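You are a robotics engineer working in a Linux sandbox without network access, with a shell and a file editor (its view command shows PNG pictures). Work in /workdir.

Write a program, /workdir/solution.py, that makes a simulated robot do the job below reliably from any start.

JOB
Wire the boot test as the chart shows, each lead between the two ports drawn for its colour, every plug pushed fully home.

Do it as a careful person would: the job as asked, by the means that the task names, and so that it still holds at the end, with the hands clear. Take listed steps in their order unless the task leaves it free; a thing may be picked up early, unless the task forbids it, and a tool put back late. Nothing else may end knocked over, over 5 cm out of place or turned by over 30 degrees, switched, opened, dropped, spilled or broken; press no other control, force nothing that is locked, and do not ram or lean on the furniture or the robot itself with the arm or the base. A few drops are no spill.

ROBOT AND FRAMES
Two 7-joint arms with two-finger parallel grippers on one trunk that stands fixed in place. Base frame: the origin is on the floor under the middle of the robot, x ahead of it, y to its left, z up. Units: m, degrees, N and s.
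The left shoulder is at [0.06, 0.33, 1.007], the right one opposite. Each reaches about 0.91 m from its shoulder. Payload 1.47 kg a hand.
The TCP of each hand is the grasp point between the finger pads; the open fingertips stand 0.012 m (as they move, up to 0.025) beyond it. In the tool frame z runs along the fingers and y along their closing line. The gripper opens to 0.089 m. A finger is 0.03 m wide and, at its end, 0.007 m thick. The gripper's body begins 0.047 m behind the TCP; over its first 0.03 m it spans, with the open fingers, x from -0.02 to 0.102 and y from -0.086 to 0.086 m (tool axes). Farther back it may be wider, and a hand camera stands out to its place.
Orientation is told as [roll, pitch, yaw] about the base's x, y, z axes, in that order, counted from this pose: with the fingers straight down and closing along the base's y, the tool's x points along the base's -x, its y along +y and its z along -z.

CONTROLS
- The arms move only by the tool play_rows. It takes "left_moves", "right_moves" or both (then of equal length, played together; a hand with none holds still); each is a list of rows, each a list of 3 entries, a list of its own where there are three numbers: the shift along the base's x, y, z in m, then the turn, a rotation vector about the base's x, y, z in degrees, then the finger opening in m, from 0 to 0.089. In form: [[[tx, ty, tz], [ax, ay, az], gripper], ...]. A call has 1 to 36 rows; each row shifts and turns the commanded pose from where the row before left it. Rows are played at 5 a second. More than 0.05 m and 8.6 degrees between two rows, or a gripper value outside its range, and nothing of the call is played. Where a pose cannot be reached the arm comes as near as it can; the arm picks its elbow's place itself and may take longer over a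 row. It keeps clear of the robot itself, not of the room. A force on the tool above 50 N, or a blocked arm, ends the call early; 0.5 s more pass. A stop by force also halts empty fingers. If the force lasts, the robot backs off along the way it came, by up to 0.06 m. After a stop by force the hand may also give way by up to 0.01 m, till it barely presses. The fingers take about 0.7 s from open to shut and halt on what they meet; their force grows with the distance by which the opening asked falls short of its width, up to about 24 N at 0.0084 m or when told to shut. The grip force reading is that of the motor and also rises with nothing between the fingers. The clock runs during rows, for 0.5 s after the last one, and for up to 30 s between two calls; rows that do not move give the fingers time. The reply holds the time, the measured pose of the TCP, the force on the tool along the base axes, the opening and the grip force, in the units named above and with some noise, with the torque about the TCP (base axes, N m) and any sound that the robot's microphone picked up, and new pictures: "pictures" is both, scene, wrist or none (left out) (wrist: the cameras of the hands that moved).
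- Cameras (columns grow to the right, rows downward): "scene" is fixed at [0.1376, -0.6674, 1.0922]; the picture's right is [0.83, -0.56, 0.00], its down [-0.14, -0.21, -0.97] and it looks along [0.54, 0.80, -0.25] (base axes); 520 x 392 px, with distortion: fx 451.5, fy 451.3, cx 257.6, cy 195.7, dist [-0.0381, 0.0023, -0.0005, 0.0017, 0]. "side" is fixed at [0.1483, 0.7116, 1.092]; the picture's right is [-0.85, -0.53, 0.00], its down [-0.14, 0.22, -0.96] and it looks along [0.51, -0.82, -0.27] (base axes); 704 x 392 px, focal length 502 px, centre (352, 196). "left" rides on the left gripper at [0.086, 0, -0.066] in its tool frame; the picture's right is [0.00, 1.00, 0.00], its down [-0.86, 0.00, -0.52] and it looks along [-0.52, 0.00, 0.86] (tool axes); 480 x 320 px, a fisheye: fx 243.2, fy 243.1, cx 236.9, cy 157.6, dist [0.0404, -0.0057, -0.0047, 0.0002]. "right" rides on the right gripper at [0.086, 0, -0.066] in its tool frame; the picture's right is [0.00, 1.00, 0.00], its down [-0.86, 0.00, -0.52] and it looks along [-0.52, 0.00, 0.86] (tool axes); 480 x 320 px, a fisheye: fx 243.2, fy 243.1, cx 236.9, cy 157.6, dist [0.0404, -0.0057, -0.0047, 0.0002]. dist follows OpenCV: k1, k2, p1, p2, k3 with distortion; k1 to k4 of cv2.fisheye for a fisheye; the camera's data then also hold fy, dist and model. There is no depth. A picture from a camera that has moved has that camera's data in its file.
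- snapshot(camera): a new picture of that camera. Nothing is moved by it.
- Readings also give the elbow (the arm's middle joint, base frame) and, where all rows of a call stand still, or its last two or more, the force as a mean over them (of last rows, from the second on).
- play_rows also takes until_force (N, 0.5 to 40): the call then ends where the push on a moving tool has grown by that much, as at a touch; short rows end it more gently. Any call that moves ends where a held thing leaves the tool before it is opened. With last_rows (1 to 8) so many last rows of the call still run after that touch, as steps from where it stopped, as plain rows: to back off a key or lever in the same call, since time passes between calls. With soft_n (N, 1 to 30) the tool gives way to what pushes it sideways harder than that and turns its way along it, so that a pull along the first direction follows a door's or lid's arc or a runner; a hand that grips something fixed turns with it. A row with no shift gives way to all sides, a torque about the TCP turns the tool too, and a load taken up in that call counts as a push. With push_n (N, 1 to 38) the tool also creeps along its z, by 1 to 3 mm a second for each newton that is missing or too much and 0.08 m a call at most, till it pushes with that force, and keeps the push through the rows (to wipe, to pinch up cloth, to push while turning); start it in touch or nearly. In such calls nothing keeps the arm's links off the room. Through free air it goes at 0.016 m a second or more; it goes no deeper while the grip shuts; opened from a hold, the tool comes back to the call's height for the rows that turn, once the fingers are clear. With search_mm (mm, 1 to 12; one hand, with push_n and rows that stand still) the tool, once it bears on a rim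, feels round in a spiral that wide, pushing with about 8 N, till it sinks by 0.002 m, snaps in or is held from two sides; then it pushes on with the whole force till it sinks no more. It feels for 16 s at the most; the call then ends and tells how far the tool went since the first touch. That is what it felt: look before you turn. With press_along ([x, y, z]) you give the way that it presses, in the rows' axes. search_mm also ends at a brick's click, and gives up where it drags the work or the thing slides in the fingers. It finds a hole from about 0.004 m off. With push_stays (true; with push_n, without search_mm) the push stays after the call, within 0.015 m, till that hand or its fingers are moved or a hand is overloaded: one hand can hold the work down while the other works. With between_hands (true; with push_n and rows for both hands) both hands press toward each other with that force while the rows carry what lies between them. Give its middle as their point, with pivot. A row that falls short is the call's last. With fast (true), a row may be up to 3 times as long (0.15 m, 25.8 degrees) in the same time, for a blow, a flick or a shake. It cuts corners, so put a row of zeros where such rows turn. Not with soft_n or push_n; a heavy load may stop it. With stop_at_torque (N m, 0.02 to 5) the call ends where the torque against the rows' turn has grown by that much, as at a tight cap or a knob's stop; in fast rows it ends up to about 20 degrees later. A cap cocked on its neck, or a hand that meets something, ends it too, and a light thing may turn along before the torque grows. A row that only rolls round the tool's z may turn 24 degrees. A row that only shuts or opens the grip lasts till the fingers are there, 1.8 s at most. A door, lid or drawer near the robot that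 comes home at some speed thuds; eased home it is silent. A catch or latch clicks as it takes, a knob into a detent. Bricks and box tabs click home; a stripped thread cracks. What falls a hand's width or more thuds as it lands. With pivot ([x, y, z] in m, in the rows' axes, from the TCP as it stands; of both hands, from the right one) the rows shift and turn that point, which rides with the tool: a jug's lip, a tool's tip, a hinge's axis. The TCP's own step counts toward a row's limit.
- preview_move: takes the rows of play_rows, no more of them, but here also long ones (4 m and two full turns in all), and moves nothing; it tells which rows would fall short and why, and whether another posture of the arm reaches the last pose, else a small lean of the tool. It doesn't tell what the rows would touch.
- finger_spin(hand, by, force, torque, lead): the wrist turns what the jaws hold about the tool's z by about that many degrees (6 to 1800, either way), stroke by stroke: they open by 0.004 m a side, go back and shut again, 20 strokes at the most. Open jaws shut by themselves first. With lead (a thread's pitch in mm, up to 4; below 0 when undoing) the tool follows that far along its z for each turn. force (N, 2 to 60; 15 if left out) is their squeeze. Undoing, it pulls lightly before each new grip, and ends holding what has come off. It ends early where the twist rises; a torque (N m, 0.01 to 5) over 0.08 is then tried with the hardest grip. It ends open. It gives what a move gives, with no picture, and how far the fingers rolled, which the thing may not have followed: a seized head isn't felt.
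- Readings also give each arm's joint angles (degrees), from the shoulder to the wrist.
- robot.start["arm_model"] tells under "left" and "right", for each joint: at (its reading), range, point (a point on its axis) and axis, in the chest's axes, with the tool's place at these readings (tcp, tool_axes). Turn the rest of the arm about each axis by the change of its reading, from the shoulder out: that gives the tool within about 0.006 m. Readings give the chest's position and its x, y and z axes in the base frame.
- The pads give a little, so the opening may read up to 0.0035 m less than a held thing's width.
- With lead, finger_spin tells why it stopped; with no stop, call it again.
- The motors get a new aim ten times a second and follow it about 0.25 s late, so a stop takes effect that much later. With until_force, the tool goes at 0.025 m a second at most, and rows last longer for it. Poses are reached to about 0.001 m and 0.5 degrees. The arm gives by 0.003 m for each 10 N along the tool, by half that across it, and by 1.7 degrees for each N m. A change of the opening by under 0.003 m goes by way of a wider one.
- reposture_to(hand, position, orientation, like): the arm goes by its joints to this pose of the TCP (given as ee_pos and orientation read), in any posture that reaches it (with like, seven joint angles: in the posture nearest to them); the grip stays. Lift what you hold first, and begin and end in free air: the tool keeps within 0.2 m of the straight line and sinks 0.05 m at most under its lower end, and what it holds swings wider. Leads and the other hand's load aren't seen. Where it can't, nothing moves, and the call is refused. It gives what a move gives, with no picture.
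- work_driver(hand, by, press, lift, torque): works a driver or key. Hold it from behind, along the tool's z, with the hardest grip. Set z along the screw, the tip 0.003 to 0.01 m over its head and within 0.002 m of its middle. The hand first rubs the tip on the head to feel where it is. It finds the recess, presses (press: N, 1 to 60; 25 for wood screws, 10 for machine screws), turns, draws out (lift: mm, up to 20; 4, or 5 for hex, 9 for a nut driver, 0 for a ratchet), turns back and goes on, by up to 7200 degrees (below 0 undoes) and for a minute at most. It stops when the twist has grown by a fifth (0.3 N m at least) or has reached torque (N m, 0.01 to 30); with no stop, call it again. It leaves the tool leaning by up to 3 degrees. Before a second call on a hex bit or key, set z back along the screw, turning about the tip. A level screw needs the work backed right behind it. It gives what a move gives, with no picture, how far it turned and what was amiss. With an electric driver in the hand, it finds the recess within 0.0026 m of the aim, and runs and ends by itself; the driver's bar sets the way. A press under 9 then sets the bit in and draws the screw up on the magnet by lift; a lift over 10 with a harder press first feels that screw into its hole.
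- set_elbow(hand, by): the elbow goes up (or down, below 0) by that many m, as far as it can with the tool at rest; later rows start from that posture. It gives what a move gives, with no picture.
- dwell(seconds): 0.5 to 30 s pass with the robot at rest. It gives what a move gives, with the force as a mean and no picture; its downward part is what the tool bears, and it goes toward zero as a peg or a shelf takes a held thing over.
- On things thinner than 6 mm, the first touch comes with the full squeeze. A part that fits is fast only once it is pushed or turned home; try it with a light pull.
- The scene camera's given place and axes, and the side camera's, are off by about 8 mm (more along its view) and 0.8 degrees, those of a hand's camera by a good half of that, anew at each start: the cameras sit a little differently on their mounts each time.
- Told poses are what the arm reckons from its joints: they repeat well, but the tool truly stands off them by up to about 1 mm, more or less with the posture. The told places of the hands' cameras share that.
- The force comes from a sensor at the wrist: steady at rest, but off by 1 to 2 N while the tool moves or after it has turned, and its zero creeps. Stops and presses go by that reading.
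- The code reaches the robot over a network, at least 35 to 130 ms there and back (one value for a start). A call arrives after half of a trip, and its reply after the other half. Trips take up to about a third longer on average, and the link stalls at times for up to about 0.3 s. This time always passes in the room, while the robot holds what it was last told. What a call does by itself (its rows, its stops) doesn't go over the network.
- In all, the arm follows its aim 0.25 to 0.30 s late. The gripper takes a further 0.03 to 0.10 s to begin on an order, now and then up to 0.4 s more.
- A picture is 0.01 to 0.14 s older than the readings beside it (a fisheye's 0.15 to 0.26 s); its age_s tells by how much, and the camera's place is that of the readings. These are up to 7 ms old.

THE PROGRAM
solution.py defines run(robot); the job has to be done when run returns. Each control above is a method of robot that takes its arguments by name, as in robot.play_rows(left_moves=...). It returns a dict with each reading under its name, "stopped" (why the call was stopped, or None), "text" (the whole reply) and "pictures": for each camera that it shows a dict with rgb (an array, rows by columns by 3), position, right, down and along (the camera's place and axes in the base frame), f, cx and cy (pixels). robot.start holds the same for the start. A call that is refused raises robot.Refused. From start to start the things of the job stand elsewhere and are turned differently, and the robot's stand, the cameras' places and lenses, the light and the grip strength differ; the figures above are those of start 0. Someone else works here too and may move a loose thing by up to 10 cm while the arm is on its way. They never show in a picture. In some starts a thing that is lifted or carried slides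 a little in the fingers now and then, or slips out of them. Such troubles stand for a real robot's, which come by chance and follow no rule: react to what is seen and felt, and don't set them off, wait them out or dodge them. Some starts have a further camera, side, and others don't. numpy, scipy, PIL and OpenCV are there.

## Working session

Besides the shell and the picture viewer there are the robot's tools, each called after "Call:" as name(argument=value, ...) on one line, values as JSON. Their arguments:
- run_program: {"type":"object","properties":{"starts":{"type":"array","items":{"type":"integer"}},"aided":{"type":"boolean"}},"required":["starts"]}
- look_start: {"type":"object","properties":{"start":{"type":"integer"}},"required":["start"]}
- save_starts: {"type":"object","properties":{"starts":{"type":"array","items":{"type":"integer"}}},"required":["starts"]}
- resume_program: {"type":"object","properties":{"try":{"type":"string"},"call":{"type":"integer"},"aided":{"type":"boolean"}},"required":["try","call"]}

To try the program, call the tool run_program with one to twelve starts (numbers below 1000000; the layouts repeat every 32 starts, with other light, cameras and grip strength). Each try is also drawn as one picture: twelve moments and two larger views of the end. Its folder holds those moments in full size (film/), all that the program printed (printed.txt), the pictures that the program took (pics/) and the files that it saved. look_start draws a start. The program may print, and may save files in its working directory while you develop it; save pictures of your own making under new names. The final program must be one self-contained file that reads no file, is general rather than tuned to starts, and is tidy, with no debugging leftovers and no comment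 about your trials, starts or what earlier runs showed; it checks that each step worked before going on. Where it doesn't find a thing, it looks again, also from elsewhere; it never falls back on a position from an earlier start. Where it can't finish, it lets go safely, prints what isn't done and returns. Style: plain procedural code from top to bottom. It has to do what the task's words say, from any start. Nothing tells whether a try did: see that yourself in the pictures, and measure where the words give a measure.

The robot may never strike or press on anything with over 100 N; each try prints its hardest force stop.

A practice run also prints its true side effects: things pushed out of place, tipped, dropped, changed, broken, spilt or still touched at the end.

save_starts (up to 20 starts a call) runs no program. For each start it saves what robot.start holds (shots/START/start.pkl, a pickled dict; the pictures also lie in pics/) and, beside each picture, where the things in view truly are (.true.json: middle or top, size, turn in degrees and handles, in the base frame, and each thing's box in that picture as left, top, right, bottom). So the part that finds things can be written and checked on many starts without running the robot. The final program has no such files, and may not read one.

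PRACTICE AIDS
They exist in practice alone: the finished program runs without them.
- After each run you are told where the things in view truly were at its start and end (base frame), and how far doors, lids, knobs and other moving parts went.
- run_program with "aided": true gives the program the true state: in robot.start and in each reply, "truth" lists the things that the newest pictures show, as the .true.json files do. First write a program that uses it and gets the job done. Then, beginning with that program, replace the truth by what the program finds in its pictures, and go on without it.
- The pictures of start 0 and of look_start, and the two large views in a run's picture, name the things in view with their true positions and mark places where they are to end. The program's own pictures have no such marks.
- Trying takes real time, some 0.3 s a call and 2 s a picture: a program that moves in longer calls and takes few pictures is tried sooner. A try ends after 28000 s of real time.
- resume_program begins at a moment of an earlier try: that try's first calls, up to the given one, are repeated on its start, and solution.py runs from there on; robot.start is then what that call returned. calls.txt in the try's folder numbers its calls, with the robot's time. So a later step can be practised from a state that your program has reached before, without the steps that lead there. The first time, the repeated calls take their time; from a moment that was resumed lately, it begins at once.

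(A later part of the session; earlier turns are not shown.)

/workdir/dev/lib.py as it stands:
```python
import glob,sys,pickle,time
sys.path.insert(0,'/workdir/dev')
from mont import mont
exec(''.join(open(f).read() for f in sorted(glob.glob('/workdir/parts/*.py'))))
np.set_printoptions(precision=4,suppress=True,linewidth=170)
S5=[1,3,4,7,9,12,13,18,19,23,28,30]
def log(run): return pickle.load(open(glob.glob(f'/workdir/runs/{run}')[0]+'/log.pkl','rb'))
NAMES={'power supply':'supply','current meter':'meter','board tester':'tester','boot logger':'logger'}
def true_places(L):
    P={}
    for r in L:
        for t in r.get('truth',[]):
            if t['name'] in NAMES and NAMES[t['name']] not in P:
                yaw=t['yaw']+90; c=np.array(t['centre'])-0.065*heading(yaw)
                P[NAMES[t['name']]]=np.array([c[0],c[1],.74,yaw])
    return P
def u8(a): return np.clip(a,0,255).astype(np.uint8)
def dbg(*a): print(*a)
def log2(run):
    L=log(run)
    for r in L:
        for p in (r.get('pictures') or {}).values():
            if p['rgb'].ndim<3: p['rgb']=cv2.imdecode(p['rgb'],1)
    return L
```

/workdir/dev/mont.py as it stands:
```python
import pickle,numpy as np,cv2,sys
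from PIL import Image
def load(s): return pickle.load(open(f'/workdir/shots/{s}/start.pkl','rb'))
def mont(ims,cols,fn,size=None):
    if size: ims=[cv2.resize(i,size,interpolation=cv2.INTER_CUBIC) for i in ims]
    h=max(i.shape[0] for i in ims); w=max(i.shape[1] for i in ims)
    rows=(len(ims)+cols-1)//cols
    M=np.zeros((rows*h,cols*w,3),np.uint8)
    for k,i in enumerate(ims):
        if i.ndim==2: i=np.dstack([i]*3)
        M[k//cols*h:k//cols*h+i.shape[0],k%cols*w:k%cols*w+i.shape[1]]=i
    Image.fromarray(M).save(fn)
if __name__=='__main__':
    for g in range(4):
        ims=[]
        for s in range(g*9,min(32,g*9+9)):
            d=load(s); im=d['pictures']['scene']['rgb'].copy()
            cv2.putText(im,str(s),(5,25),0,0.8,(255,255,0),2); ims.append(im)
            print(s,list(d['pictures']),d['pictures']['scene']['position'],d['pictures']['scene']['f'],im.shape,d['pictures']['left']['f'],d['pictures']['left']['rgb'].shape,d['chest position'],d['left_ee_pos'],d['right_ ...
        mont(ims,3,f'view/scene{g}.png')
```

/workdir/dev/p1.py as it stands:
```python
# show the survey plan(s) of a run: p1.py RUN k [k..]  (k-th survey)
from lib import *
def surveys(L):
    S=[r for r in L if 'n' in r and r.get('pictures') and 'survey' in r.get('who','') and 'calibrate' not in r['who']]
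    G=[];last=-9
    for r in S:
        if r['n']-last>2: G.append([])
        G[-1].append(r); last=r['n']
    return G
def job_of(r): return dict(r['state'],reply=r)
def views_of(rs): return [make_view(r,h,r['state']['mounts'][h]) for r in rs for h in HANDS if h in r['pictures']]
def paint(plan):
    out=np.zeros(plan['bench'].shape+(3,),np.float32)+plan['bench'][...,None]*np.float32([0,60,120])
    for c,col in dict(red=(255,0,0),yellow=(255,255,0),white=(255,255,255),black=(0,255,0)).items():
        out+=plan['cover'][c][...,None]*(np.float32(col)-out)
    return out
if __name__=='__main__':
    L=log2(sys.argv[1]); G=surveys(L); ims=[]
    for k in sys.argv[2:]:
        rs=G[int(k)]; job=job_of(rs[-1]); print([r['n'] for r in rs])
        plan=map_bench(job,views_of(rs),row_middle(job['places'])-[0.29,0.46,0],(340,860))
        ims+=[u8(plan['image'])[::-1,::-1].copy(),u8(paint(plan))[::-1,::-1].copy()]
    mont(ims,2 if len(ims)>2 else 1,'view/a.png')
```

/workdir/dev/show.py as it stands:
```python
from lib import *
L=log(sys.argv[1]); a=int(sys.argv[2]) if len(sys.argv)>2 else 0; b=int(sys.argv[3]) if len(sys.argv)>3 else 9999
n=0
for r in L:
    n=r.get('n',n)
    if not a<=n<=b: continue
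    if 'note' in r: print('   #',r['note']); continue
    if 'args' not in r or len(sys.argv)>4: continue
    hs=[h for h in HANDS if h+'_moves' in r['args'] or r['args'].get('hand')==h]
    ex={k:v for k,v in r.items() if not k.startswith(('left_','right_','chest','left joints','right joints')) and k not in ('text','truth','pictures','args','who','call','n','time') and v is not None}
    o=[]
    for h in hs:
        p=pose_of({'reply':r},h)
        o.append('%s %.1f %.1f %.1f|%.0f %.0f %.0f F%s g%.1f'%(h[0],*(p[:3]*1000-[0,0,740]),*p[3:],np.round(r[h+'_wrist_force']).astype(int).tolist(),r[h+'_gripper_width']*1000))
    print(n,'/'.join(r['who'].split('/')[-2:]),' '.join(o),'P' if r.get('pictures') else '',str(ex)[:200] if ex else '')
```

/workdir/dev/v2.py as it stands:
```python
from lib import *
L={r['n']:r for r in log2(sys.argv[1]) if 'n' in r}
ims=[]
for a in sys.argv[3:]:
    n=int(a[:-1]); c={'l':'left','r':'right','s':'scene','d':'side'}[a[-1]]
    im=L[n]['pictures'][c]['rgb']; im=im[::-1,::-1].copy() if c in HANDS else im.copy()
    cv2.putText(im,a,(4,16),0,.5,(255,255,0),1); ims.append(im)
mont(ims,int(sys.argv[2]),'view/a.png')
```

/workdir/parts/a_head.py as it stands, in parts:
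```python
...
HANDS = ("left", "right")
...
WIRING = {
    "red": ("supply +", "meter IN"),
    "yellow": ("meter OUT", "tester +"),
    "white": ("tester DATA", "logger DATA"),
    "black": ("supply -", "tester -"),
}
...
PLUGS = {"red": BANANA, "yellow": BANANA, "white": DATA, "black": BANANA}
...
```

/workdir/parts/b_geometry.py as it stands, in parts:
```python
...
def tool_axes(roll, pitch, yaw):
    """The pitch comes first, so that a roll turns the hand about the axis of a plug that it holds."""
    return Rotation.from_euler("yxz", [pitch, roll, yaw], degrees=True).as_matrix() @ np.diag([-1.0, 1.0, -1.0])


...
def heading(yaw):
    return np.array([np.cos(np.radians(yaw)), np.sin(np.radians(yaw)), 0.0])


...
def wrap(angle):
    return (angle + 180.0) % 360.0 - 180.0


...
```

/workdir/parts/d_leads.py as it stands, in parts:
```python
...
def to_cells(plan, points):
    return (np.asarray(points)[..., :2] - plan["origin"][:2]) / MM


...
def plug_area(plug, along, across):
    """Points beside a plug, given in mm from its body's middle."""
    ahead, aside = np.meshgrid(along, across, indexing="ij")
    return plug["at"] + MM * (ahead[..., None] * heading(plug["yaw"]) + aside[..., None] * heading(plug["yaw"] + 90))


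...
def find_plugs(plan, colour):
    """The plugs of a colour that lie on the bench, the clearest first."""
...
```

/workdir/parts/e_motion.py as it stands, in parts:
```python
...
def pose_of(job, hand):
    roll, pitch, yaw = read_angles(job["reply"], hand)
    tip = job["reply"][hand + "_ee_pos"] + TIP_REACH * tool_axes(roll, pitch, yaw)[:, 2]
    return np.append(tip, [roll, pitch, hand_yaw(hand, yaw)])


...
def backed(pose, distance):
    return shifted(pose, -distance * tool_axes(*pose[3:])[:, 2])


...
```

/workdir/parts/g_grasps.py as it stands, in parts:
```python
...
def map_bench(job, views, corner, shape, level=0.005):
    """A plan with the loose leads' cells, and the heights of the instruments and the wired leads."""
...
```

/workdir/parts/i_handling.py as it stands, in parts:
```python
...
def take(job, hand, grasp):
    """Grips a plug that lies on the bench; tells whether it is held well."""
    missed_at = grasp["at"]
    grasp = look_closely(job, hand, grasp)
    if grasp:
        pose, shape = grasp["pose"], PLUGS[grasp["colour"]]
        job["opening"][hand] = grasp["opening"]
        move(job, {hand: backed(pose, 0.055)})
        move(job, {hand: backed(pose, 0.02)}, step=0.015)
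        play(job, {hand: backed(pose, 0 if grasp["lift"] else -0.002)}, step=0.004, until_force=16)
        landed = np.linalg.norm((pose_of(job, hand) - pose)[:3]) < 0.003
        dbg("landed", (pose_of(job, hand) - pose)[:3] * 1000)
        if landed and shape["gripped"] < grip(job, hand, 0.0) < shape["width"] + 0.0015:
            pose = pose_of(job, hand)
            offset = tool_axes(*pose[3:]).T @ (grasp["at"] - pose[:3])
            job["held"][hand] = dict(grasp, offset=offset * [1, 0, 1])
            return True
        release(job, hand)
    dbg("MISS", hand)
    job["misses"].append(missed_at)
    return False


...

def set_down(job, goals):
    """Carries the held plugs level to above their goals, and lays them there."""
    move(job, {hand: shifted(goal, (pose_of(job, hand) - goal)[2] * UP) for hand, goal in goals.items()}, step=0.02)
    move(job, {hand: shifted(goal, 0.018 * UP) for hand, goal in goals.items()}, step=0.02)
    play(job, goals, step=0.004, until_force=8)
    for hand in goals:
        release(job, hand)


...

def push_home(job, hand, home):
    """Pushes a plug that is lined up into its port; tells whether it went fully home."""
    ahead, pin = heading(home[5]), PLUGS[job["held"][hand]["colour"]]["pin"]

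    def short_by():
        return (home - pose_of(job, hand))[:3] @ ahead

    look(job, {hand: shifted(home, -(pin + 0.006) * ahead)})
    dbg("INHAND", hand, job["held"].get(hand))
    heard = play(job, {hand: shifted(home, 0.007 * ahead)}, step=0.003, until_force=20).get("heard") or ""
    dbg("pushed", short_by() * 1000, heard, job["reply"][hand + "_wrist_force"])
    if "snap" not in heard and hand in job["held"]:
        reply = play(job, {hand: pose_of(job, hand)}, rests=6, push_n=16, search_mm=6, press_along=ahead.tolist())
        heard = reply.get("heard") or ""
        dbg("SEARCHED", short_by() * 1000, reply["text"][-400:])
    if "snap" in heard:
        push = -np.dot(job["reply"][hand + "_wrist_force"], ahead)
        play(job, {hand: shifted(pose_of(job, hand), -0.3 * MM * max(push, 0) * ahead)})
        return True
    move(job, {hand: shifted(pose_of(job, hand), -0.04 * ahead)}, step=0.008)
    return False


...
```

```bash
cd /workdir && cat > dev/sum.py <<'EOF'
# sum.py RUNGLOB : anomalies per run
from lib import *
import os
for d in sorted(glob.glob('/workdir/runs/'+sys.argv[1]),key=lambda d:int(d.split('start')[-1])):
    L=log(os.path.basename(d)); o=[]; pos={}; n=0
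    for r in L:
        if 'note' in r:
            t=r['note']
            if t.startswith('HANDLE'): o.append('%d:'%n+t[7]+('>'+''.join(c[0] for c in eval(t[t.index('('):])) if '()' not in t else ''))
            elif t.split()[0].isupper(): o.append('[%d %s]'%(n,t[:40]))
            elif t.startswith('inhand'):
                e=eval(t[t.index('] [')+2:t.rindex(']')+1]); rest=t[t.rindex(']')+1:].split()
                if abs(e[0]+1)>2.5 or abs(e[1])>1.2 or abs(e[2]-.5)>1.5 or abs(float(rest[1])-90)>3: o.append('[%d inhand %s %s]'%(n,e,' '.join(rest)))
            continue
        n=r['n']
        for t in r.get('truth') or []:
            if t['name'] in NAMES or 'label' in t['name']:
                p=np.append(np.array(t['centre'])*1000,t['yaw'])
                if t['name'] in pos and np.abs(p-pos[t['name']][0]).max()>1.5: o.append('[%d-%d %s moved %s]'%(pos[t['name']][1],n,t['name'].split()[1],(p-pos[t['name']][0]).round()[[0,1,3]].astype(int).tolist()))
                pos[t['name']]=p,n
        if 'who' not in r: continue
        w=r['who'].split('/'); w='/'.join([x for x in w if x not in('move','<genexpr>')][-1:])
        F=max(np.linalg.norm(r[h+'_wrist_force']) for h in HANDS)
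        if r.get('heard') and r['heard']!='snap': o.append('[%d %s heard %s]'%(n,w,r['heard']))
        if r.get('stopped') and not (w in('push_home','take','set_down') and 'until_force' in r['args']): o.append('[%d %s stop %s]'%(n,w,r['stopped'][:50]))
        if F>(25 if w in('push_home','take','grip','set_down') else 9) : o.append('[%d %s F%.0f]'%(n,w,F))
    print(d.split('/')[-1],' '.join(o))
EOF
python dev/sum.py '010_*'
```

```text
010_start0 9:y [25 inhand [-7.0, 0.2, 0.8] -90.0 90 0.0131] [26-27 meter moved [-2, -3, 3]] [27 SEARCHED -3.4364 ht_gripper_width: 0.012] [27-28 meter moved [-10, 0, -4]] [45 MOVED meter []] 50:y 65:w>r 87:r [111-112 meter moved [3, 1, -1]] 117:w [134 inhand [-4.1, 0.2, 1.1] -90.0 90 0.0173] [142-143 logger moved [2, 0, 0]] 148:b
010_start1 11:b>ryw 33:r 63:y 93:w 106:w [123 inhand [-4.3, -0.2, -2.2] -90.0 90 0.0169] [125 push_home stop stopped in row 7 (left hand): it sank and bears ag] [125 SEARCHED -4.6042 ow: [0.1499, -0.3319, 1] 138:b
010_start2 9:y>rw 31:b>rwy 53:b>rwy 75:r 105:w 135:y 165:b
010_start3 9:y 39:w>r 61:r 90:r [99 inhand [-2.2, 1.0, 1.8] -91.0 86 0.0127] 105:w [129-130 logger moved [2, 0, -1]] 135:b
010_start4 11:y>rw 33:r 63:w 92:b>wy 114:w 130:w 145:w 160:w [171 push_home stop stopped in row 7 (right hand): it sank and bears a] [171 SEARCHED -2.3756 w: [0.2851, -0.3641, 1.] 176:y 206:b
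010_start5 9:w>yrb 23:y 53:r [66 raise_hands heard thud] [66 raise_hands stop stopped in row 8 (left hand): the held thing left ] 78:r 93:w [94 MISS left] 96:w 109:w 139:w 154:b
010_start6 9:y 39:w>r [45 MISS right] 49:w>r 62:r 92:w [109-110 logger moved [6, -1, 0]] [110 push_home stop stopped in row 7 (right hand): it sank and bears a] [110 SEARCHED -5.9964 .5]
right_elbow: [0.276] [110-111 logger moved [-38, -3, 0]] [111-112 logger moved [-3, -1, -2]] [112-113 logger moved [-18, -39, 30]] [121 MOVED logger []] 126:w [139 MOVED logger []] 144:w [168 MOVED logger []] 173:w [186 MOVED logger []] 191:w [204 MOVED logger []] 209:w [222 MOVED logger []] 227:w [240 MOVED logger []] 245:w [264 SEARCHED -65.4045 gripper_width: 0.0168
] [276 MOVED logger []] 281:w [307 push_home stop stopped in row 7 (right hand): it sank and bears a] [307 SEARCHED -41.474 w: [0.2792, -0.3279, 1.] [316 MOVED logger []] 318:w [326 MISS left]
010_start7 9:b>wry 33:r [59 SEARCHED 4.9783  out of reach, approache] [71 MOVED meter [2.5094, 0.5398, 2.7272, 0.0] 76:w>ry 100:r 117:y [141 inhand [-0.3, 1.4, 1.1] -91.0 90 0.0136] 149:w 178:w 207:w 236:w 265:w 294:w 323:w 352:w 381:w
010_start8 9:y>rw 31:r 61:w 75:y 105:w 134:w 149:b
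010_start9 11:y>rw 33:b>rwy 55:r [79 inhand [-0.4, -0.4, -1.6] -90.0 90 0.0123] 85:w 114:b 143:y>w 165:y
010_start10 9:y 39:b>rw 61:w>r 83:r 113:w 142:w 157:b
010_start11 9:w [27 push_home stop stopped in row 7 (left hand): it sank and bears ag] [27 SEARCHED -5.703  [0.1879, -0.304, 1.274]] 40:r [56 inhand [-3.3, 1.7, 0.2] -89.0 90 0.0137] 70:y [86 inhand [-2.5, 1.3, 0.3] -90.0 90 0.0137] 100:b
```

```bash
cd /workdir && python dev/show.py 010_start0 10 30 | cut -c1-250; python - <<'EOF'
import sys; sys.path.insert(0,'/workdir/dev')
from lib import *
for run,n in (('010_start0',27),('010_start6',110),('010_start11',27)):
    r=[r for r in log(run) if r.get('n')==n][0]
    print(run,r['stopped'],'|',r.get('heard'),'|',[l for l in r['text'].split('\n') if not l.startswith(('left','right','chest'))])
EOF
python dev/show.py 010_start6 106 114 | cut -c1-250;python dev/show.py 010_start11 24 30 | cut -c1-250;python dev/show.py 010_start4 168 172 | cut -c1-250
```

```text
10 look/move l 619.0 46.4 66.2|-0 -15 97 F[-1, -1, -3] g50.0 P {'state': {'held': {}, 'wired': set(), 'misses': [], 'popped': False, 'shifts': {'red': 0, 'yellow': 0, 'white': 0, 'black': 0}, 'opening': {'left': 0.05, 'right': 0.089}, 'mounts': {'lef
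   # close left [([0.6131, 0.0827, 0.7444], np.float64(99.6), 0.8)] ([11.0, 0.0, 100.0], 0, 0.021)
11 take/move l 624.1 78.8 56.8|11 -0 100 F[-1, -1, -3] g20.7  {'state': {'held': {}, 'wired': set(), 'misses': [], 'popped': False, 'shifts': {'red': 0, 'yellow': 0, 'white': 0, 'black': 0}, 'opening': {'left': 0.021, 'right': 0.089}, 'mounts': {'lef
12 take/move l 616.9 76.8 22.2|11 0 100 F[0, -1, -4] g20.7  {'state': {'held': {}, 'wired': set(), 'misses': [], 'popped': False, 'shifts': {'red': 0, 'yellow': 0, 'white': 0, 'black': 0}, 'opening': {'left': 0.021, 'right': 0.089}, 'mounts': {'left'
13 <genexpr>/take l 614.7 77.7 3.4|11 -0 99 F[0, 1, 5] g20.7  {'state': {'held': {}, 'wired': set(), 'misses': [], 'popped': False, 'shifts': {'red': 0, 'yellow': 0, 'white': 0, 'black': 0}, 'opening': {'left': 0.021, 'right': 0.089}, 'mounts': {'lef
   # landed [1.1017, 0.9838, 0.6846]
14 take/grip l 614.1 77.1 3.2|11 0 99 F[0, 0, 5] g13.7  {'state': {'held': {}, 'wired': set(), 'misses': [], 'popped': False, 'shifts': {'red': 0, 'yellow': 0, 'white': 0, 'black': 0}, 'opening': {'left': 0.0, 'right': 0.089}, 'mounts': {'left': arra
15 look/move r 631.8 -233.5 65.4|26 0 -82 F[1, 0, 0] g50.0 P {'state': {'held': {'left': {'colour': 'yellow', 'at': array([0.6131, 0.0827, 0.7454]), 'yaw': np.float64(99.58915259976396), 'score': np.float64(0.7955852213461607), 'port': 'meter OUT', '
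   # close right [([0.6613, -0.2372, 0.7444], np.float64(-81.4), 0.89)] ([26.0, 0.0, -81.0], 0, 0.021)
16 take/move r 635.5 -235.0 56.5|26 -0 -81 F[1, 1, 0] g20.7  {'state': {'held': {'left': {'colour': 'yellow', 'at': array([0.6131, 0.0827, 0.7454]), 'yaw': np.float64(99.58915259976396), 'score': np.float64(0.7955852213461607), 'port': 'meter OUT', '
17 take/move r 650.8 -233.0 25.2|26 -0 -82 F[1, 1, 0] g20.7  {'state': {'held': {'left': {'colour': 'yellow', 'at': array([0.6131, 0.0827, 0.7454]), 'yaw': np.float64(99.58915259976396), 'score': np.float64(0.7955852213461607), 'port': 'meter OUT', '
18 <genexpr>/take r 661.1 -231.0 7.3|26 -0 -81 F[-1, 0, 4] g20.7  {'state': {'held': {'left': {'colour': 'yellow', 'at': array([0.6131, 0.0827, 0.7454]), 'yaw': np.float64(99.58915259976396), 'score': np.float64(0.7955852213461607), 'port': 'meter OU
   # landed [1.5073, 0.3453, 0.2477]
19 take/grip r 659.9 -230.9 5.5|26 -0 -81 F[0, 0, 0] g12.0  {'state': {'held': {'left': {'colour': 'yellow', 'at': array([0.6131, 0.0827, 0.7454]), 'yaw': np.float64(99.58915259976396), 'score': np.float64(0.7955852213461607), 'port': 'meter OUT', 'f
20 raise_hands/move l 613.7 77.0 47.1|11 -0 99 F[0, 0, 0] g13.1 r 660.7 -230.5 49.2|26 0 -81 F[0, 0, 0] g12.0  {'state': {'held': {'left': {'colour': 'yellow', 'at': array([0.6131, 0.0827, 0.7454]), 'yaw': np.float64(99.58915259976396), 'score': np.f
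21 lift_clear/move l 610.5 76.8 48.6|11 -0 99 F[0, 0, 0] g13.1 r 610.9 -231.2 49.9|26 -0 -81 F[0, 0, 0] g12.0  {'state': {'held': {'left': {'colour': 'yellow', 'at': array([0.6131, 0.0827, 0.7454]), 'yaw': np.float64(99.58915259976396), 'score': np.f
22 raise_hands/move l 610.3 76.8 109.7|11 -0 99 F[0, 0, 0] g13.1 r 610.8 -231.3 109.3|26 0 -81 F[0, 0, 0] g12.0  {'state': {'held': {'left': {'colour': 'yellow', 'at': array([0.6131, 0.0827, 0.7454]), 'yaw': np.float64(99.58915259976396), 'score': np
23 line_up/move l 600.5 84.4 84.1|0 0 0 F[0, 1, 4] g13.1 r 580.1 -86.1 114.2|0 -0 -10 F[-1, -1, 0] g12.3  {'state': {'held': {'left': {'colour': 'yellow', 'at': array([0.6131, 0.0827, 0.7454]), 'yaw': np.float64(99.58915259976396), 'score': np.float6
24 line_up/move l 630.6 83.5 39.5|-0 0 -0 F[0, 1, 4] g13.1 r 610.3 -86.6 68.5|-0 -0 -10 F[-1, -1, 0] g12.0  {'state': {'held': {'left': {'colour': 'yellow', 'at': array([0.6131, 0.0827, 0.7454]), 'yaw': np.float64(99.58915259976396), 'score': np.floa
25 look/move l 657.3 83.8 39.0|0 -0 0 F[0, 1, 4] g13.1 P {'state': {'held': {'left': {'colour': 'yellow', 'at': array([0.6131, 0.0827, 0.7454]), 'yaw': np.float64(99.58915259976396), 'score': np.float64(0.7955852213461607), 'port': 'meter OUT', 'flip
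   # inhand left meter OUT [0.0, -0.0, 0.0] [-7.0, 0.2, 0.8] -90.0 90 0.0131
26 plug_in/push_home l 683.9 84.1 39.3|0 1 -0 F[-10, 3, 3] g13.1  {'state': {'held': {'left': {'colour': 'yellow', 'at': array([0.6131, 0.0827, 0.7454]), 'yaw': np.float64(99.58915259976396), 'score': np.float64(0.7955852213461607), 'port': 'meter OU
   # pushed -3.7511  [-9.5, 3.3, 3.3]
27 plug_in/push_home l 683.6 78.3 40.2|-3 0 1 F[-14, 4, 0] g12.3  {'the left tool went since the first touch': [-0.0002, -0.0046, 0.0007], 'state': {'held': {'left': {'colour': 'yellow', 'at': array([0.6131, 0.0827, 0.7454]), 'yaw': np.float64(99.589
   # SEARCHED -3.4364 ht_gripper_width: 0.012
right_finger_force: 24.0
right_joint angles: [27.4, 33.3, -4.2, 93.4, 2.7, 53.3, -148.0]
right_elbow: [0.2443, -0.2389, 1.2229]
left joints allow a turn about the tool's z of: [30.0, -360.0]
the left tool went since the first touch: [-0.0002, -0.0046, 0.0007]
chest position: [-0.0003, 0.0, 1.0068]
chest axes: [[1.0, 0.0, 0.0003], [0.0, 1.0, -0.0001], [-0.0003, 0.0001, 1.0]]
28 push_home/move l 649.2 77.1 45.2|-4 -0 0 F[0, 0, 0] g12.3  {'state': {'held': {'left': {'colour': 'yellow', 'at': array([0.6131, 0.0827, 0.7454]), 'yaw': np.float64(99.58915259976396), 'score': np.float64(0.7955852213461607), 'port': 'meter OUT', 
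29 push_home/move l 643.4 78.7 40.3|-3 0 1 F[0, 0, 0] g12.3  {'state': {'held': {'left': {'colour': 'yellow', 'at': array([0.6131, 0.0827, 0.7454]), 'yaw': np.float64(99.58915259976396), 'score': np.float64(0.7955852213461607), 'port': 'meter OUT', '
30 line_up/move l 579.5 182.4 116.0|-0 0 10 F[0, 0, -1] g12.3 r 599.5 13.2 87.3|10 0 -0 F[-1, -1, 0] g12.0  {'state': {'held': {'left': {'colour': 'yellow', 'at': array([0.6131, 0.0827, 0.7454]), 'yaw': np.float64(99.58915259976396), 'score': np.floa
010_start0 None | None | ['time: 84.4', 'the left tool went since the first touch: [-0.0002, -0.0046, 0.0007]']
010_start6 stopped in row 7 (right hand): it sank and bears again, or is held from two sides; the commanded pose is now the measured one | None | ['time: 251.3', 'the right tool went since the first touch: [0.0139, -0.0018, 0.0029]', 'stopped in row 7 (right hand): it sank and bears again, or is held from two sides; the commanded pose is now the measured one']
010_start11 stopped in row 7 (left hand): it sank and bears again, or is held from two sides; the commanded pose is now the measured one | snap | ['time: 66.6', 'the left tool went since the first touch: [0.0031, -0.0003, 0.0005]', 'heard: snap', 'stopped in row 7 (left hand): it sank and bears again, or is held from two sides; the commanded pose is now the measured one']
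106 line_up/move l 521.1 -72.0 114.6|-0 0 10 F[-1, 3, 1] g17.2 r 541.7 -241.6 84.9|0 0 1 F[1, 0, 2] g18.0  {'state': {'held': {'left': {'colour': 'white', 'at': array([0.5696, 0.2405, 0.7442]), 'yaw': np.float64(93.1817148194333), 'score': np.float64
107 line_up/move l 552.0 -71.1 70.0|0 -0 10 F[-1, 3, 1] g17.2 r 571.4 -242.1 40.1|0 0 1 F[1, 0, 2] g18.0  {'state': {'held': {'left': {'colour': 'white', 'at': array([0.5696, 0.2405, 0.7442]), 'yaw': np.float64(93.1817148194333), 'score': np.float64(
108 look/move r 606.8 -240.9 40.4|0 0 1 F[1, 0, 2] g18.0 P {'state': {'held': {'left': {'colour': 'white', 'at': array([0.5696, 0.2405, 0.7442]), 'yaw': np.float64(93.1817148194333), 'score': np.float64(0.8454963132089564), 'port': 'tester DATA', 'fl
   # inhand right logger DATA [0.0, 0.0, 1.0] [-0.2, -0.3, 0.2] -89.0 90 0.018
109 plug_in/push_home r 616.4 -240.1 39.7|0 1 1 F[1, 0, -1] g17.6  {'stopped': "stopped in row 8 (right hand): the force on the tool changed by as much as was asked; the commanded pose now lies on the row's line, as far along as the tool got", 'stopp
   # pushed 5.1109  [0.7, 0.0, -1.0]
110 plug_in/push_home r 627.6 -241.5 42.8|1 9 1 F[0, 1, 0] g17.2  {'stopped': 'stopped in row 7 (right hand): it sank and bears again, or is held from two sides; the commanded pose is now the measured one', 'the right tool went since the first touch'
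   # SEARCHED -5.9964 .5]
right_elbow: [0.2769, -0.289, 1.207]
right joints allow a turn about the tool's z of: [360.0, 0.0]
the right tool went since the first touch: [0.0139, -0.0018, 0.0029]
chest position: [-0.0, 0.0001, 1.0069]
chest axes: [[1.0, 0.0, 0.0], [0.0, 1.0, 0.0], [0.0, 0.0, 1.0]]
stopped in row 7 (right hand): it sank and bears again, or is held from two sides; the commanded pose is now the measured one
111 push_home/move r 589.6 -244.6 42.5|1 9 0 F[4, 0, -2] g17.2  {'state': {'held': {'left': {'colour': 'white', 'at': array([0.5696, 0.2405, 0.7442]), 'yaw': np.float64(93.1817148194333), 'score': np.float64(0.8454963132089564), 'port': 'tester DATA'
112 raise_hands/move l 552.1 -70.9 80.1|0 -0 10 F[-1, 3, 1] g16.8 r 586.6 -243.3 76.5|1 9 0 F[1, -2, -7] g17.2  {'state': {'held': {'left': {'colour': 'white', 'at': array([0.5696, 0.2405, 0.7442]), 'yaw': np.float64(93.1817148194333), 'score': np.fl
   # berth 0.1009 {'left': [0.557, -0.093, 0.741, 0.0, 0.0, 90.0], 'right': [0.557, -0.394, 0.744, 0.0, 0.0, -90.0]}
113 set_down/move l 557.7 -93.1 79.6|0 -0 90 F[0, 0, 0] g17.2 r 557.5 -394.6 78.9|-0 -1 -90 F[-1, -1, -2] g17.2  {'state': {'held': {'left': {'colour': 'white', 'at': array([0.5696, 0.2405, 0.7442]), 'yaw': np.float64(93.1817148194333), 'score': np.f
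114 set_down/move l 557.2 -93.6 19.7|-0 0 90 F[0, 0, 0] g17.2 r 557.2 -393.7 22.3|0 0 -90 F[-2, -1, -2] g17.2  {'state': {'held': {'left': {'colour': 'white', 'at': array([0.5696, 0.2405, 0.7442]), 'yaw': np.float64(93.1817148194333), 'score': np.flo
24 line_up/move l 578.2 -144.1 40.6|0 -15 -1 F[1, 0, 1] g17.3 r 557.4 -314.7 70.7|-0 0 -10 F[0, 0, 0] g17.3  {'state': {'held': {'left': {'colour': 'white', 'at': array([0.5249, 0.072 , 0.7446]), 'yaw': np.float64(83.72002463899588), 'score': np.floa
25 look/move l 612.7 -145.8 41.1|0 -15 -1 F[1, -1, 0] g17.3 P {'state': {'held': {'left': {'colour': 'white', 'at': array([0.5249, 0.072 , 0.7446]), 'yaw': np.float64(83.72002463899588), 'score': np.float64(0.8385391291559732), 'port': 'tester DATA',
   # inhand left tester DATA [0.0, -15.0, -1.0] [-3.2, 0.9, -0.5] -90.0 90 0.0173
26 plug_in/push_home l 630.7 -146.5 40.8|0 -15 -1 F[-9, 4, 3] g17.3  {'state': {'held': {'left': {'colour': 'white', 'at': array([0.5249, 0.072 , 0.7446]), 'yaw': np.float64(83.72002463899588), 'score': np.float64(0.8385391291559732), 'port': 'tester
   # pushed -2.7643  [-8.7, 3.5, 2.6]
27 plug_in/push_home l 633.7 -147.0 41.1|-0 -14 -1 F[0, 0, 0] g17.3  {'stopped': 'stopped in row 7 (left hand): it sank and bears again, or is held from two sides; the commanded pose is now the measured one', 'the left tool went since the first touch
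   # SEARCHED -5.703  [0.1879, -0.304, 1.274]
left joints allow a turn about the tool's z of: [50.0, -330.0]
the left tool went since the first touch: [0.0031, -0.0003, 0.0005]
chest position: [0.0001, 0.0, 1.007]
chest axes: [[1.0, 0.0001, 0.0], [-0.0001, 1.0, 0.0], [0.0, 0.0, 1.0]]
heard: snap
stopped in row 7 (left hand): it sank and bears again, or is held from two sides; the commanded pose is now the measured one
28 plug_in/push_home l 633.7 -147.1 41.1|-0 -14 -1 F[0, -1, 0] g17.3  {'state': {'held': {'left': {'colour': 'white', 'at': array([0.5249, 0.072 , 0.7446]), 'yaw': np.float64(83.72002463899588), 'score': np.float64(0.8385391291559732), 'port': 'teste
29 release/grip l 633.7 -147.2 41.1|-0 -14 -1 F[0, 0, 0] g26.8  {'state': {'held': {'right': {'colour': 'white', 'at': array([ 0.4898, -0.2446,  0.7446]), 'yaw': np.float64(-96.18856123853652), 'score': np.float64(0.8512353800448987), 'port': 'logger
30 release/move l 616.8 -146.9 108.4|-0 -14 -1 F[0, 0, 0] g26.8  {'state': {'held': {'right': {'colour': 'white', 'at': array([ 0.4898, -0.2446,  0.7446]), 'yaw': np.float64(-96.18856123853652), 'score': np.float64(0.8512353800448987), 'port': 'logge
168 line_up/move r 577.5 -245.6 40.5|0 -0 -0 F[0, -1, -1] g17.6  {'state': {'held': {'right': {'colour': 'white', 'at': array([ 0.4964, -0.2031,  0.7445]), 'yaw': np.float64(35.76550586004902), 'score': np.float64(0.8349085867945338), 'port': 'tester
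169 look/move r 613.3 -245.0 40.8|-0 0 0 F[0, 0, -1] g17.6 P {'state': {'held': {'right': {'colour': 'white', 'at': array([ 0.4964, -0.2031,  0.7445]), 'yaw': np.float64(35.76550586004902), 'score': np.float64(0.8349085867945338), 'port': 'tester DAT
   # inhand right tester DATA [-0.0, 0.0, 0.0] [-0.4, -0.0, -0.3] -90.0 90 0.0176
170 plug_in/push_home r 624.9 -244.8 39.6|-0 1 -0 F[5, 1, -4] g17.2  {'stopped': "stopped in row 9 (right hand): the force on the tool changed by as much as was asked; the commanded pose now lies on the row's line, as far along as the tool got", 'sto
   # pushed 3.0534  [5.3, 1.1, -3.6]
171 plug_in/push_home r 630.3 -245.3 42.5|-1 7 -1 F[-1, 0, -1] g17.2  {'stopped': 'stopped in row 7 (right hand): it sank and bears again, or is held from two sides; the commanded pose is now the measured one', 'the right tool went since the first to
   # SEARCHED -2.3756 w: [0.2851, -0.3641, 1.199]
right joints allow a turn about the tool's z of: [360.0, -30.0]
the right tool went since the first touch: [0.0076, -0.0001, 0.0021]
chest position: [0.0001, -0.0, 1.007]
chest axes: [[1.0, 0.0, 0.0], [0.0, 1.0, 0.0], [0.0, 0.0, 1.0]]
heard: snap
stopped in row 7 (right hand): it sank and bears again, or is held from two sides; the commanded pose is now the measured one
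172 plug_in/push_home r 630.3 -245.3 42.6|-1 7 -1 F[-1, 0, 0] g17.2  {'state': {'held': {'right': {'colour': 'white', 'at': array([ 0.4964, -0.2031,  0.7445]), 'yaw': np.float64(35.76550586004902), 'score': np.float64(0.8349085867945338), 'port': 'te
```

```bash
cd /workdir && sed -i "s/('text','truth','pictures','args','who','call','n','time')/('text','truth','pictures','args','who','call','n','time','state')/" dev/show.py && cat > dev/slips.py <<'EOF'
from lib import *
import os
def inhand(r,hand):
    h=r['state']['held'].get(hand)
    if not h or r[hand+'_gripper_width']>.02: return None
    p=pose_of({'reply':r},hand); T=[t for t in r.get('truth') or [] if t['name']==h['colour']+' plug']
    if not T: return None
    t=min(T,key=lambda t:np.linalg.norm(t['centre']-p[:3]))
    if np.linalg.norm(t['centre']-p[:3])>.08: return None
    e=tool_axes(*p[3:]).T@(t['centre']-p[:3])*[-1000,1000,-1000]
    return np.append(e,[t['tilt']-90,p[4]-h['pitch']]),h['colour']
if __name__=='__main__':
  for d in sorted(glob.glob('/workdir/runs/'+sys.argv[1]),key=lambda d:int(d.split('start')[-1])):
    L=log(os.path.basename(d)); last={}
    for r in L:
        if 'state' not in r or not r['state']: continue
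        for hand in HANDS:
            e=inhand(r,hand)
            if hand not in r['state']['held']: last.pop(hand,None)
            if e is None: continue
            if hand in last and np.abs(e[0]-last[hand])[:3].max()>1.6:
                print(d.split('/')[-1],r['n'],r['who'].split('/')[-2:],hand,e[1],last[hand].round(1),'->',(e[0]-last[hand]).round(1))
            last[hand]=e[0]
EOF
python dev/slips.py '010_*'; python - <<'EOF'
import sys; sys.path.insert(0,'/workdir/dev')
from lib import *
for run,n in (('010_start6',109),('010_start4',170)):
    r=[r for r in log(run) if r.get('n')==n][0]
    print(run,{k:v for k,v in r.items() if k.startswith(('stop','right_ft'))},[t for t in r['truth'] if t['name']=='white plug'])
EOF
python dev/v2.py 010_start0 2 25l 134l 2>/dev/null || python dev/v2.py 010_start0 2 25l 134r
```

```text
010_start1 123 ['look', 'move'] left white [ 6.8 -0.3 -2.1  0.  -0. ] -> [-0.7  0.1 -2.1  0.   0.2]
010_start1 155 ['plug_in', 'push_home'] left black [14.  -0.1  5.8  0.   0. ] -> [-1.6 -0.3 -0.1 -1.   0.5]
010_start3 119 ['line_up', 'move'] left white [10.1  0.8  0.3  0.   0.4] -> [-1.9  0.4 -0.2  0.  -0.4]
010_start3 149 ['line_up', 'move'] left black [15.7  0.9  3.9  0.  -0.2] -> [-1.9 -0.2  0.3 -1.   0.4]
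010_start7 250 ['line_up', 'move'] right white [9.6 0.7 4.8 0.  0. ] -> [1.7 0.3 0.2 0.  0.1]
010_start7 279 ['line_up', 'move'] right white [9.8 1.3 3.4 3.  0.2] -> [ 1.7 -0.2  0.2  0.  -0.3]
010_start7 308 ['line_up', 'move'] right white [ 9.4  0.8  4.8  0.  -0.1] -> [2.1 0.4 0.2 0.  0.2]
010_start7 342 ['set_down', 'move'] right white [11.8  1.4  5.1  0.   0.2] -> [-1.8 -0.6  0.2  1.  -0.4]
010_start7 366 ['line_up', 'move'] right white [9.2 0.9 3.7 1.  0.2] -> [ 2.  -0.6  0.6  0.   0. ]
010_start9 136 ['line_up', 'move'] right black [13.8 -0.8  5.1  0.   0. ] -> [-0.2 -0.   1.6  1.  -0. ]
010_start11 84 ['line_up', 'move'] left yellow [11.7 -0.6  6.8  0.  -0.1] -> [-0.2  1.9  0.3  0.   0. ]
010_start11 114 ['line_up', 'move'] left black [13.3 -0.1  2.7  0.  -0.2] -> [-1.9  1.3  0.5  0.   0.3]
010_start6 {'stopped': "stopped in row 8 (right hand): the force on the tool changed by as much as was asked; the commanded pose now lies on the row's line, as far along as the tool got", 'right_ft_torque': [0.04, 0.03, 0.01], 'stopped in row 8 (right hand)': "the force on the tool changed by as much as was asked; the commanded pose now lies on the row's line, as far along as the tool got"} [{'name': 'white plug', 'centre': [0.56, -0.07, 0.815], 'size': [0.017, 0.009, 0.039], 'yaw': -80.0, 'tilt': 90, 'foot_top_z': [0.81, 0.819]}, {'name': 'white plug', 'centre': [0.627, -0.241, 0.782], 'size': [0.017, 0.009, 0.039], 'yaw': -89.0, 'tilt': 91, 'foot_top_z': [0.776, 0.788]}]
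010_start4 {'stopped': "stopped in row 9 (right hand): the force on the tool changed by as much as was asked; the commanded pose now lies on the row's line, as far along as the tool got", 'right_ft_torque': [0.0, 0.03, 0.03], 'stopped in row 9 (right hand)': "the force on the tool changed by as much as was asked; the commanded pose now lies on the row's line, as far along as the tool got"} [{'name': 'white plug', 'centre': [0.635, -0.245, 0.781], 'size': [0.017, 0.009, 0.039], 'yaw': -90.0, 'tilt': 92, 'foot_top_z': [0.776, 0.787]}, {'name': 'white plug', 'centre': [0.639, -0.331, 0.782], 'size': [0.017, 0.009, 0.039], 'yaw': -90.0, 'tilt': 90, 'foot_top_z': [0.777, 0.787]}]
```

View /workdir/view/a.png

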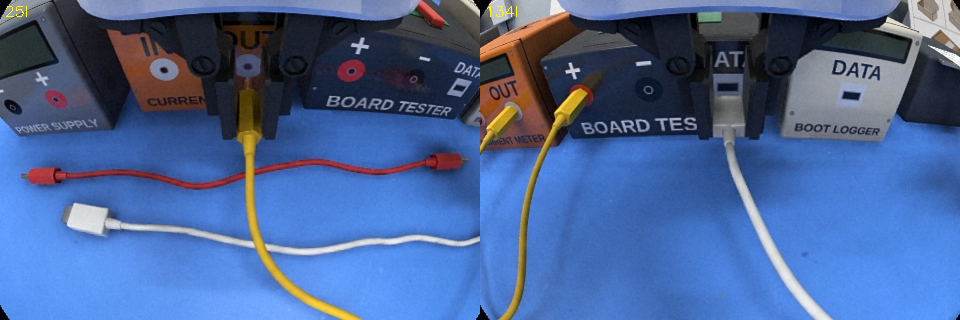

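```bash
cd /workdir && cat > dev/c1.py <<'EOF'
# close-look accuracy. caches close looks
from p1 import *
import os
def true_plugs(r,colour):
    return [dict(at=np.array(t['centre'])-heading(t['yaw']+90)*PLUGS[colour]['pin']/2,yaw=wrap(t['yaw']+90),tilt=t['tilt'],colour=colour) for t in r['truth'] if t['name']==colour+' plug']
def closes(pattern):
    out=[]
    for d in sorted(glob.glob('/workdir/runs/'+pattern),key=lambda d:int(d.split('start')[-1])):
        L=log2(os.path.basename(d)); colour=None
        for r in L:
            if r.get('note','').startswith('HANDLE'): colour=r['note'].split()[1]
            if r.get('pictures') and 'look_closely' in r.get('who',''):
                out.append((os.path.basename(d),colour,r))
    return out
if __name__=='__main__':
    E=[];ims=[]
    for run,colour,r in closes(sys.argv[1]):
        job=job_of(r); v=views_of([r]); hand=v[0]['hand']; p=pose_of(job,hand); aim=backed(p,-.065)[:3]
        T=true_plugs(r,colour)
        if not T: continue
        t=min(T,key=lambda t:np.linalg.norm(t['at']-aim))
        plan=map_bench(job,v,aim-.14,(280,280))
        P=[q for q in find_plugs(plan,colour) if np.linalg.norm(q['at']-aim)<.035]
        if not P: print(run,r['n'],colour,'none'); continue
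        q=P[0]
        if 'refine_plug' in globals(): q=refine_plug(plan,v[0],q)
        d=(q['at']-t['at'])*1000; e=[d@heading(t['yaw']),d@heading(t['yaw']+90),wrap(q['yaw']-t['yaw'])]
        E.append((colour,p[4],e))
        if abs(e[0])>3.5 or abs(e[1])>1.5 or abs(e[2])>3:
            print(run,r['n'],colour,p[3:].round(),np.round(e,1),round(float(q['score']),2))
            im=u8(plan['image'][100:180,100:180]); im=cv2.resize(im,None,fx=3,fy=3,interpolation=cv2.INTER_CUBIC)
            for pl,col in((t,(0,255,0)),(q,(255,0,255))):
                c=(to_cells(plan,plug_area(pl,(-15,15),(-7,7)).reshape(-1,3)[[0,1,3,2]])-100+.5)*3
                cv2.polylines(im,[c[:,::-1].astype(np.int32)],True,col,1)
            ims.append(im)
    for c in WIRING:
        e=np.array([x[2] for x in E if x[0]==c]); print(c,len(e),e.mean(0).round(2),e.std(0).round(2))
    if ims: mont(ims[:8],4,'view/a.png')
EOF
python dev/c1.py '010_*'
```

```text
010_start0 10 yellow [ -0. -15.  97.] [ 5.7 -1.  -0.2] 0.79
010_start0 66 white [ 0.  0. 88.] [ 4.4 -0.9  1. ] 0.9
010_start0 88 red [-21.   0.  91.] [ 2.9 -1.6  0.4] 0.84
010_start0 119 white [  0. -15.  82.] [ 4.2 -0.7 -0.8] 0.86
010_start1 108 white [  0. -15.  95.] [ 3.6 -1.1  0.2] 0.86
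010_start2 10 yellow [-26.  -0.  91.] [ 1.6 -1.5 -2.4] 0.85
010_start2 166 black [-6.  0. 90.] [-0.2 -1.5  0.3] 0.86
010_start3 62 red [-16.   0.  75.] [ 1.1 -1.8 -0.2] 0.82
010_start3 67 red [ -11.   -0. -111.] [-1.   1.2  7.1] 0.68
010_start4 12 yellow [  0. -15.  95.] [4.6 1.  0.5] 0.74
010_start4 69 white [  0.   0. -91.] [ 1.5 -1.5  0.6] 0.88
010_start5 29 yellow [  -0.  -15. -108.] [ 4.6 -0.9 -0.9] 0.82
010_start5 94 white [-11.   0. 119.] [-0.  -0.2 -3.2] 0.7
010_start6 40 white [ 0.  0. 94.] [3.9 1.2 0.5] 0.87
010_start6 68 red [  0.   0. -98.] [ 1.8 -1.9 -0.4] 0.85
010_start6 151 white [   0.   -0. -107.] [ 1.4 -1.5 -0.4] 0.86
010_start7 15 black [  26.    0. -106.] [ 1.2  0.8 -6.7] 0.93
010_start7 39 red [ 16.   0. -80.] [ 1.8 -1.7 -0.4] 0.85
010_start7 77 white [-0. -0. 91.] [ 3.7  0.2 -0.4] 0.89
010_start7 123 yellow [ -0.   0. -77.] [ 0.5 -1.6  0.4] 0.88
010_start7 242 white [ -0.  -0. -66.] [-0.2 -1.8 -0.5] 0.88
010_start7 271 white [ -0.  -0. -67.] [ 0.3 -1.6 -0.5] 0.89
010_start7 329 white [ -0.   0. -67.] [ 0.5 -2.1 -0.7] 0.89
010_start7 358 white [ -0.   0. -66.] [ 0.2 -1.7 -0.2] 0.89
010_start9 12 yellow [11. -0. 93.] [ 3.7  0.9 -0.3] 0.78
010_start9 56 red [  0.   0. 105.] [ 4.1  0.9 -0.6] 0.84
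010_start9 144 yellow [-11.   0. 105.] [3.6 1.3 0.5] 0.81
010_start10 62 white [ 0. -0. 90.] [ 3.5 -0.1  0.9] 0.88
010_start11 71 yellow [-0.  0. 95.] [ 3.2  1.9 -0.3] 0.82
010_start11 101 black [-11.   0.  91.] [0.7 2.  0.9] 0.8
red 27 [ 1.65 -0.33  0.21] [1.07 0.88 1.58]
yellow 35 [ 2.12 -0.08 -0.02] [1.38 0.84 0.82]
white 75 [ 1.08 -0.31 -0.05] [1.31 0.82 0.75]
black 34 [ 0.58 -0.19 -0.16] [0.78 0.79 1.25]
```

View /workdir/view/a.png

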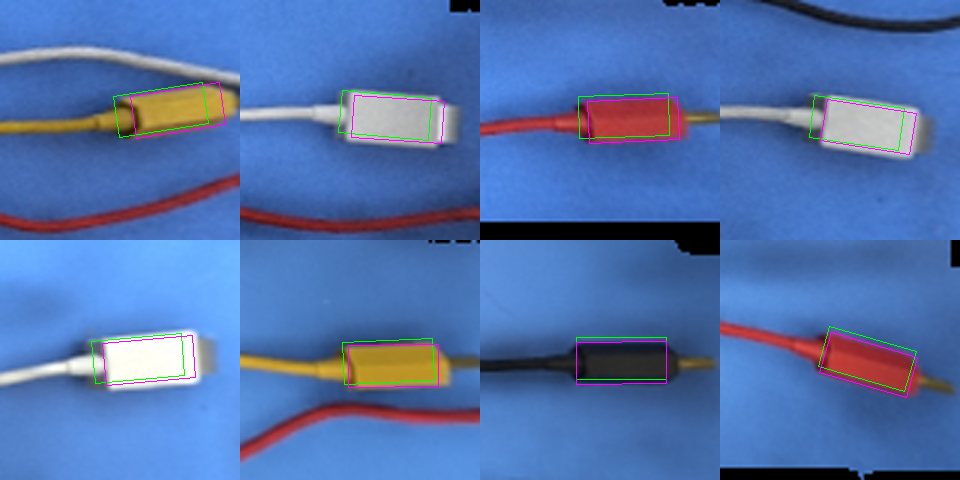

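```bash
cd /workdir && sed -n '106,110p' runs/010_start6/calls.txt | cut -c1-150; cat > solution.py <<'EOF'
import numpy as np
def run(robot):
    def show(r):
        t=[t for t in r.get('truth',[]) if t['name'] in('white plug','boot logger') and t['centre'][1]<-.2]
        print((np.array(r['right_ee_pos'])*1000).round(1),r['right_orientation'],r['right_wrist_force'],r['right_ft_torque'],r['right_gripper_width'],r.get('heard'),(r['stopped'] or '')[:10],[(x['centre'],x['tilt']) for x in t])
    r=robot.play_rows(right_moves=[[[0.005,0.0001,0],[0,0,0],0]]+[[[0,0,0],[0,0,0],0]]*2,pictures='wrist'); show(r)
    for i in range(16):
        r=robot.play_rows(right_moves=[[[0.001,0.00002,0],[0,0,0],0]]+[[[0,0,0],[0,0,0],0]]*2); show(r)
        if r.get('heard') or r['right_wrist_force'][0]<-30: break
EOF
```

```text
106 235.1 s play_rows
107 236.7 s play_rows
108 238.3 s play_rows
109 240.5 s play_rows
110 251.3 s play_rows
```

Call:
resume_program(try="010_start6", call=108, aided=true)

```text
start 6: the program ran to its end; ended at 257 s after 16 calls; force stops 0; side effects: bt white lead a is still touched; bt white lead b is still touched; picture: runs/011_start6/film.png
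truly, at the start (base frame, m): red lead middle [0.513, 0.018, 0.742]; red plug middle [0.534, 0.182, 0.746], turned -7.0 degrees; red plug middle [0.493, -0.147, 0.746], turned 173.0 degrees; yellow lead middle [0.565, -0.085, 0.742]; yellow plug middle [0.549, 0.08, 0.746], turned 7.0 degrees; yellow plug middle [0.588, -0.249, 0.746], turned -165.0 degrees; white lead middle [0.582, -0.012, 0.742]; white plug middle [0.572, 0.15, 0.744], turned 3.0 degrees; white plug middle [0.6, -0.173, 0.744], turned -170.0 degrees; black lead middle [0.432, -0.071, 0.742]; black plug middle [0.433, 0.174, 0.746], turned 0.0 degrees; black plug middle [0.431, -0.318, 0.746], turned 180.0 degrees; boot logger middle [0.708, -0.239, 0.788], turned -89.0 degrees; address label middle [0.68, -0.385, 0.815], turned -90.0 degrees; board tester middle [0.715, -0.091, 0.782], turned -90.0 degrees; brown mailer left inner wall middle [0.547, -0.477, 0.741], turned to -0.0 degrees (shut 90.0, open 0.0)
truly, at the end (base frame, m): red lead middle [0.549, 0.132, 0.77]; red plug middle [0.643, 0.167, 0.782], turned -90.0 degrees; red plug middle [0.643, 0.09, 0.782], turned -90.0 degrees; yellow lead middle [0.549, -0.007, 0.77]; yellow plug middle [0.643, 0.034, 0.782], turned -90.0 degrees; yellow plug middle [0.643, -0.037, 0.782], turned -90.0 degrees; white lead middle [0.52, -0.17, 0.789]; white plug middle [0.56, -0.07, 0.815], turned -80.0 degrees; white plug middle [0.632, -0.24, 0.782], turned -89.0 degrees; black lead middle [0.432, -0.071, 0.742]; black plug middle [0.433, 0.174, 0.746], turned 0.0 degrees; black plug middle [0.431, -0.318, 0.746], turned 180.0 degrees; boot logger middle [0.709, -0.239, 0.788], turned -89.0 degrees; address label middle [0.68, -0.385, 0.815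], turned -90.0 degrees; board tester middle [0.715, -0.091, 0.782], turned -90.0 degrees; label feeder middle [0.726, -0.385, 0.777], turned -90.0 degrees
truly, parts that move: brown mailer left inner wall turns from 90 (shut) to 0 (open) degrees: -0 at the start, -0 to -0 on the way, -0 at the end
[ 612.  -241.4  805.4] [0.0, 0.1, 1.2] [1.0, 0.2, 2.4] [-0.03, 0.15, -0.02] 0.018 None  [([0.622, -0.241, 0.782], 90), ([0.708, -0.239, 0.788], 0)]
[ 613.  -240.8  805.4] [0.0, 0.0, 1.2] [1.0, 0.1, 2.4] [-0.01, 0.15, -0.03] 0.018 None  [([0.623, -0.241, 0.782], 90), ([0.708, -0.239, 0.788], 0)]
[ 613.7 -240.5  805.4] [0.0, 0.1, 1.2] [0.3, -0.2, 2.7] [0.0, 0.16, -0.03] 0.018 None  [([0.624, -0.241, 0.782], 90), ([0.708, -0.239, 0.788], 0)]
[ 614.7 -240.8  805.5] [0.1, 0.1, 1.3] [-0.8, 1.3, 2.9] [-0.03, 0.18, 0.01] 0.018 None  [([0.625, -0.241, 0.782], 90), ([0.708, -0.239, 0.788], 0)]
[ 615.  -240.8  805.5] [0.0, 0.2, 1.2] [-1.8, 0.5, 3.4] [-0.03, 0.2, -0.02] 0.0176 None  [([0.625, -0.241, 0.782], 90), ([0.708, -0.239, 0.788], 0)]
[ 615.5 -240.7  805.3] [0.1, 0.3, 1.2] [-4.4, 0.8, 4.3] [0.01, 0.26, -0.01] 0.0176 None  [([0.626, -0.241, 0.782], 89), ([0.708, -0.239, 0.788], 0)]
[ 615.6 -240.7  805.3] [0.1, 0.3, 1.2] [-5.4, 0.4, 4.6] [0.05, 0.26, -0.01] 0.0176 None  [([0.626, -0.241, 0.782], 89), ([0.708, -0.239, 0.788], 0)]
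[ 615.8 -240.6  805.4] [0.0, 0.5, 1.2] [-7.9, 0.1, 5.6] [0.02, 0.27, -0.03] 0.0176 None  [([0.626, -0.241, 0.782], 89), ([0.708, -0.239, 0.788], 0)]
[ 616.3 -240.7  805.5] [0.1, 0.6, 1.2] [-10.6, 0.2, 6.9] [0.06, 0.32, -0.03] 0.0176 None  [([0.626, -0.241, 0.782], 89), ([0.708, -0.239, 0.788], 0)]
[ 616.5 -240.6  805.5] [0.1, 0.8, 1.2] [-13.0, -0.2, 7.8] [0.05, 0.29, -0.04] 0.0176 None  [([0.626, -0.241, 0.782], 89), ([0.708, -0.239, 0.788], 0)]
[ 616.5 -240.6  805.5] [0.1, 0.7, 1.2] [-12.8, -0.3, 7.7] [0.07, 0.3, -0.04] 0.0176 None  [([0.626, -0.241, 0.782], 89), ([0.708, -0.239, 0.788], 0)]
[ 616.9 -240.5  805.2] [0.1, 0.9, 1.3] [-13.8, 0.1, 7.8] [0.07, 0.37, -0.01] 0.0176 None  [([0.626, -0.241, 0.782], 90), ([0.708, -0.239, 0.788], 0)]
[ 618.6 -240.4  804.6] [0.1, 0.9, 1.3] [-11.6, 0.2, 5.8] [0.07, 0.36, -0.02] 0.0176 None  [([0.628, -0.241, 0.782], 91), ([0.709, -0.239, 0.788], 0)]
[ 619.9 -240.4  804.5] [0.1, 0.9, 1.3] [-12.0, 0.3, 6.3] [0.08, 0.38, -0.02] 0.0176 None  [([0.629, -0.24, 0.782], 91), ([0.709, -0.239, 0.788], 0)]
[ 621.  -240.5  804.3] [0.1, 0.8, 1.2] [-10.5, -0.1, 5.4] [0.07, 0.37, -0.03] 0.0176 None  [([0.631, -0.24, 0.782], 91), ([0.709, -0.239, 0.788], 0)]
[ 622.1 -240.4  804.4] [0.1, 0.8, 1.2] [-9.8, -0.1, 5.3] [0.07, 0.36, -0.03] 0.0172 snap  [([0.632, -0.24, 0.782], 91), ([0.709, -0.239, 0.788], 0)]
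```

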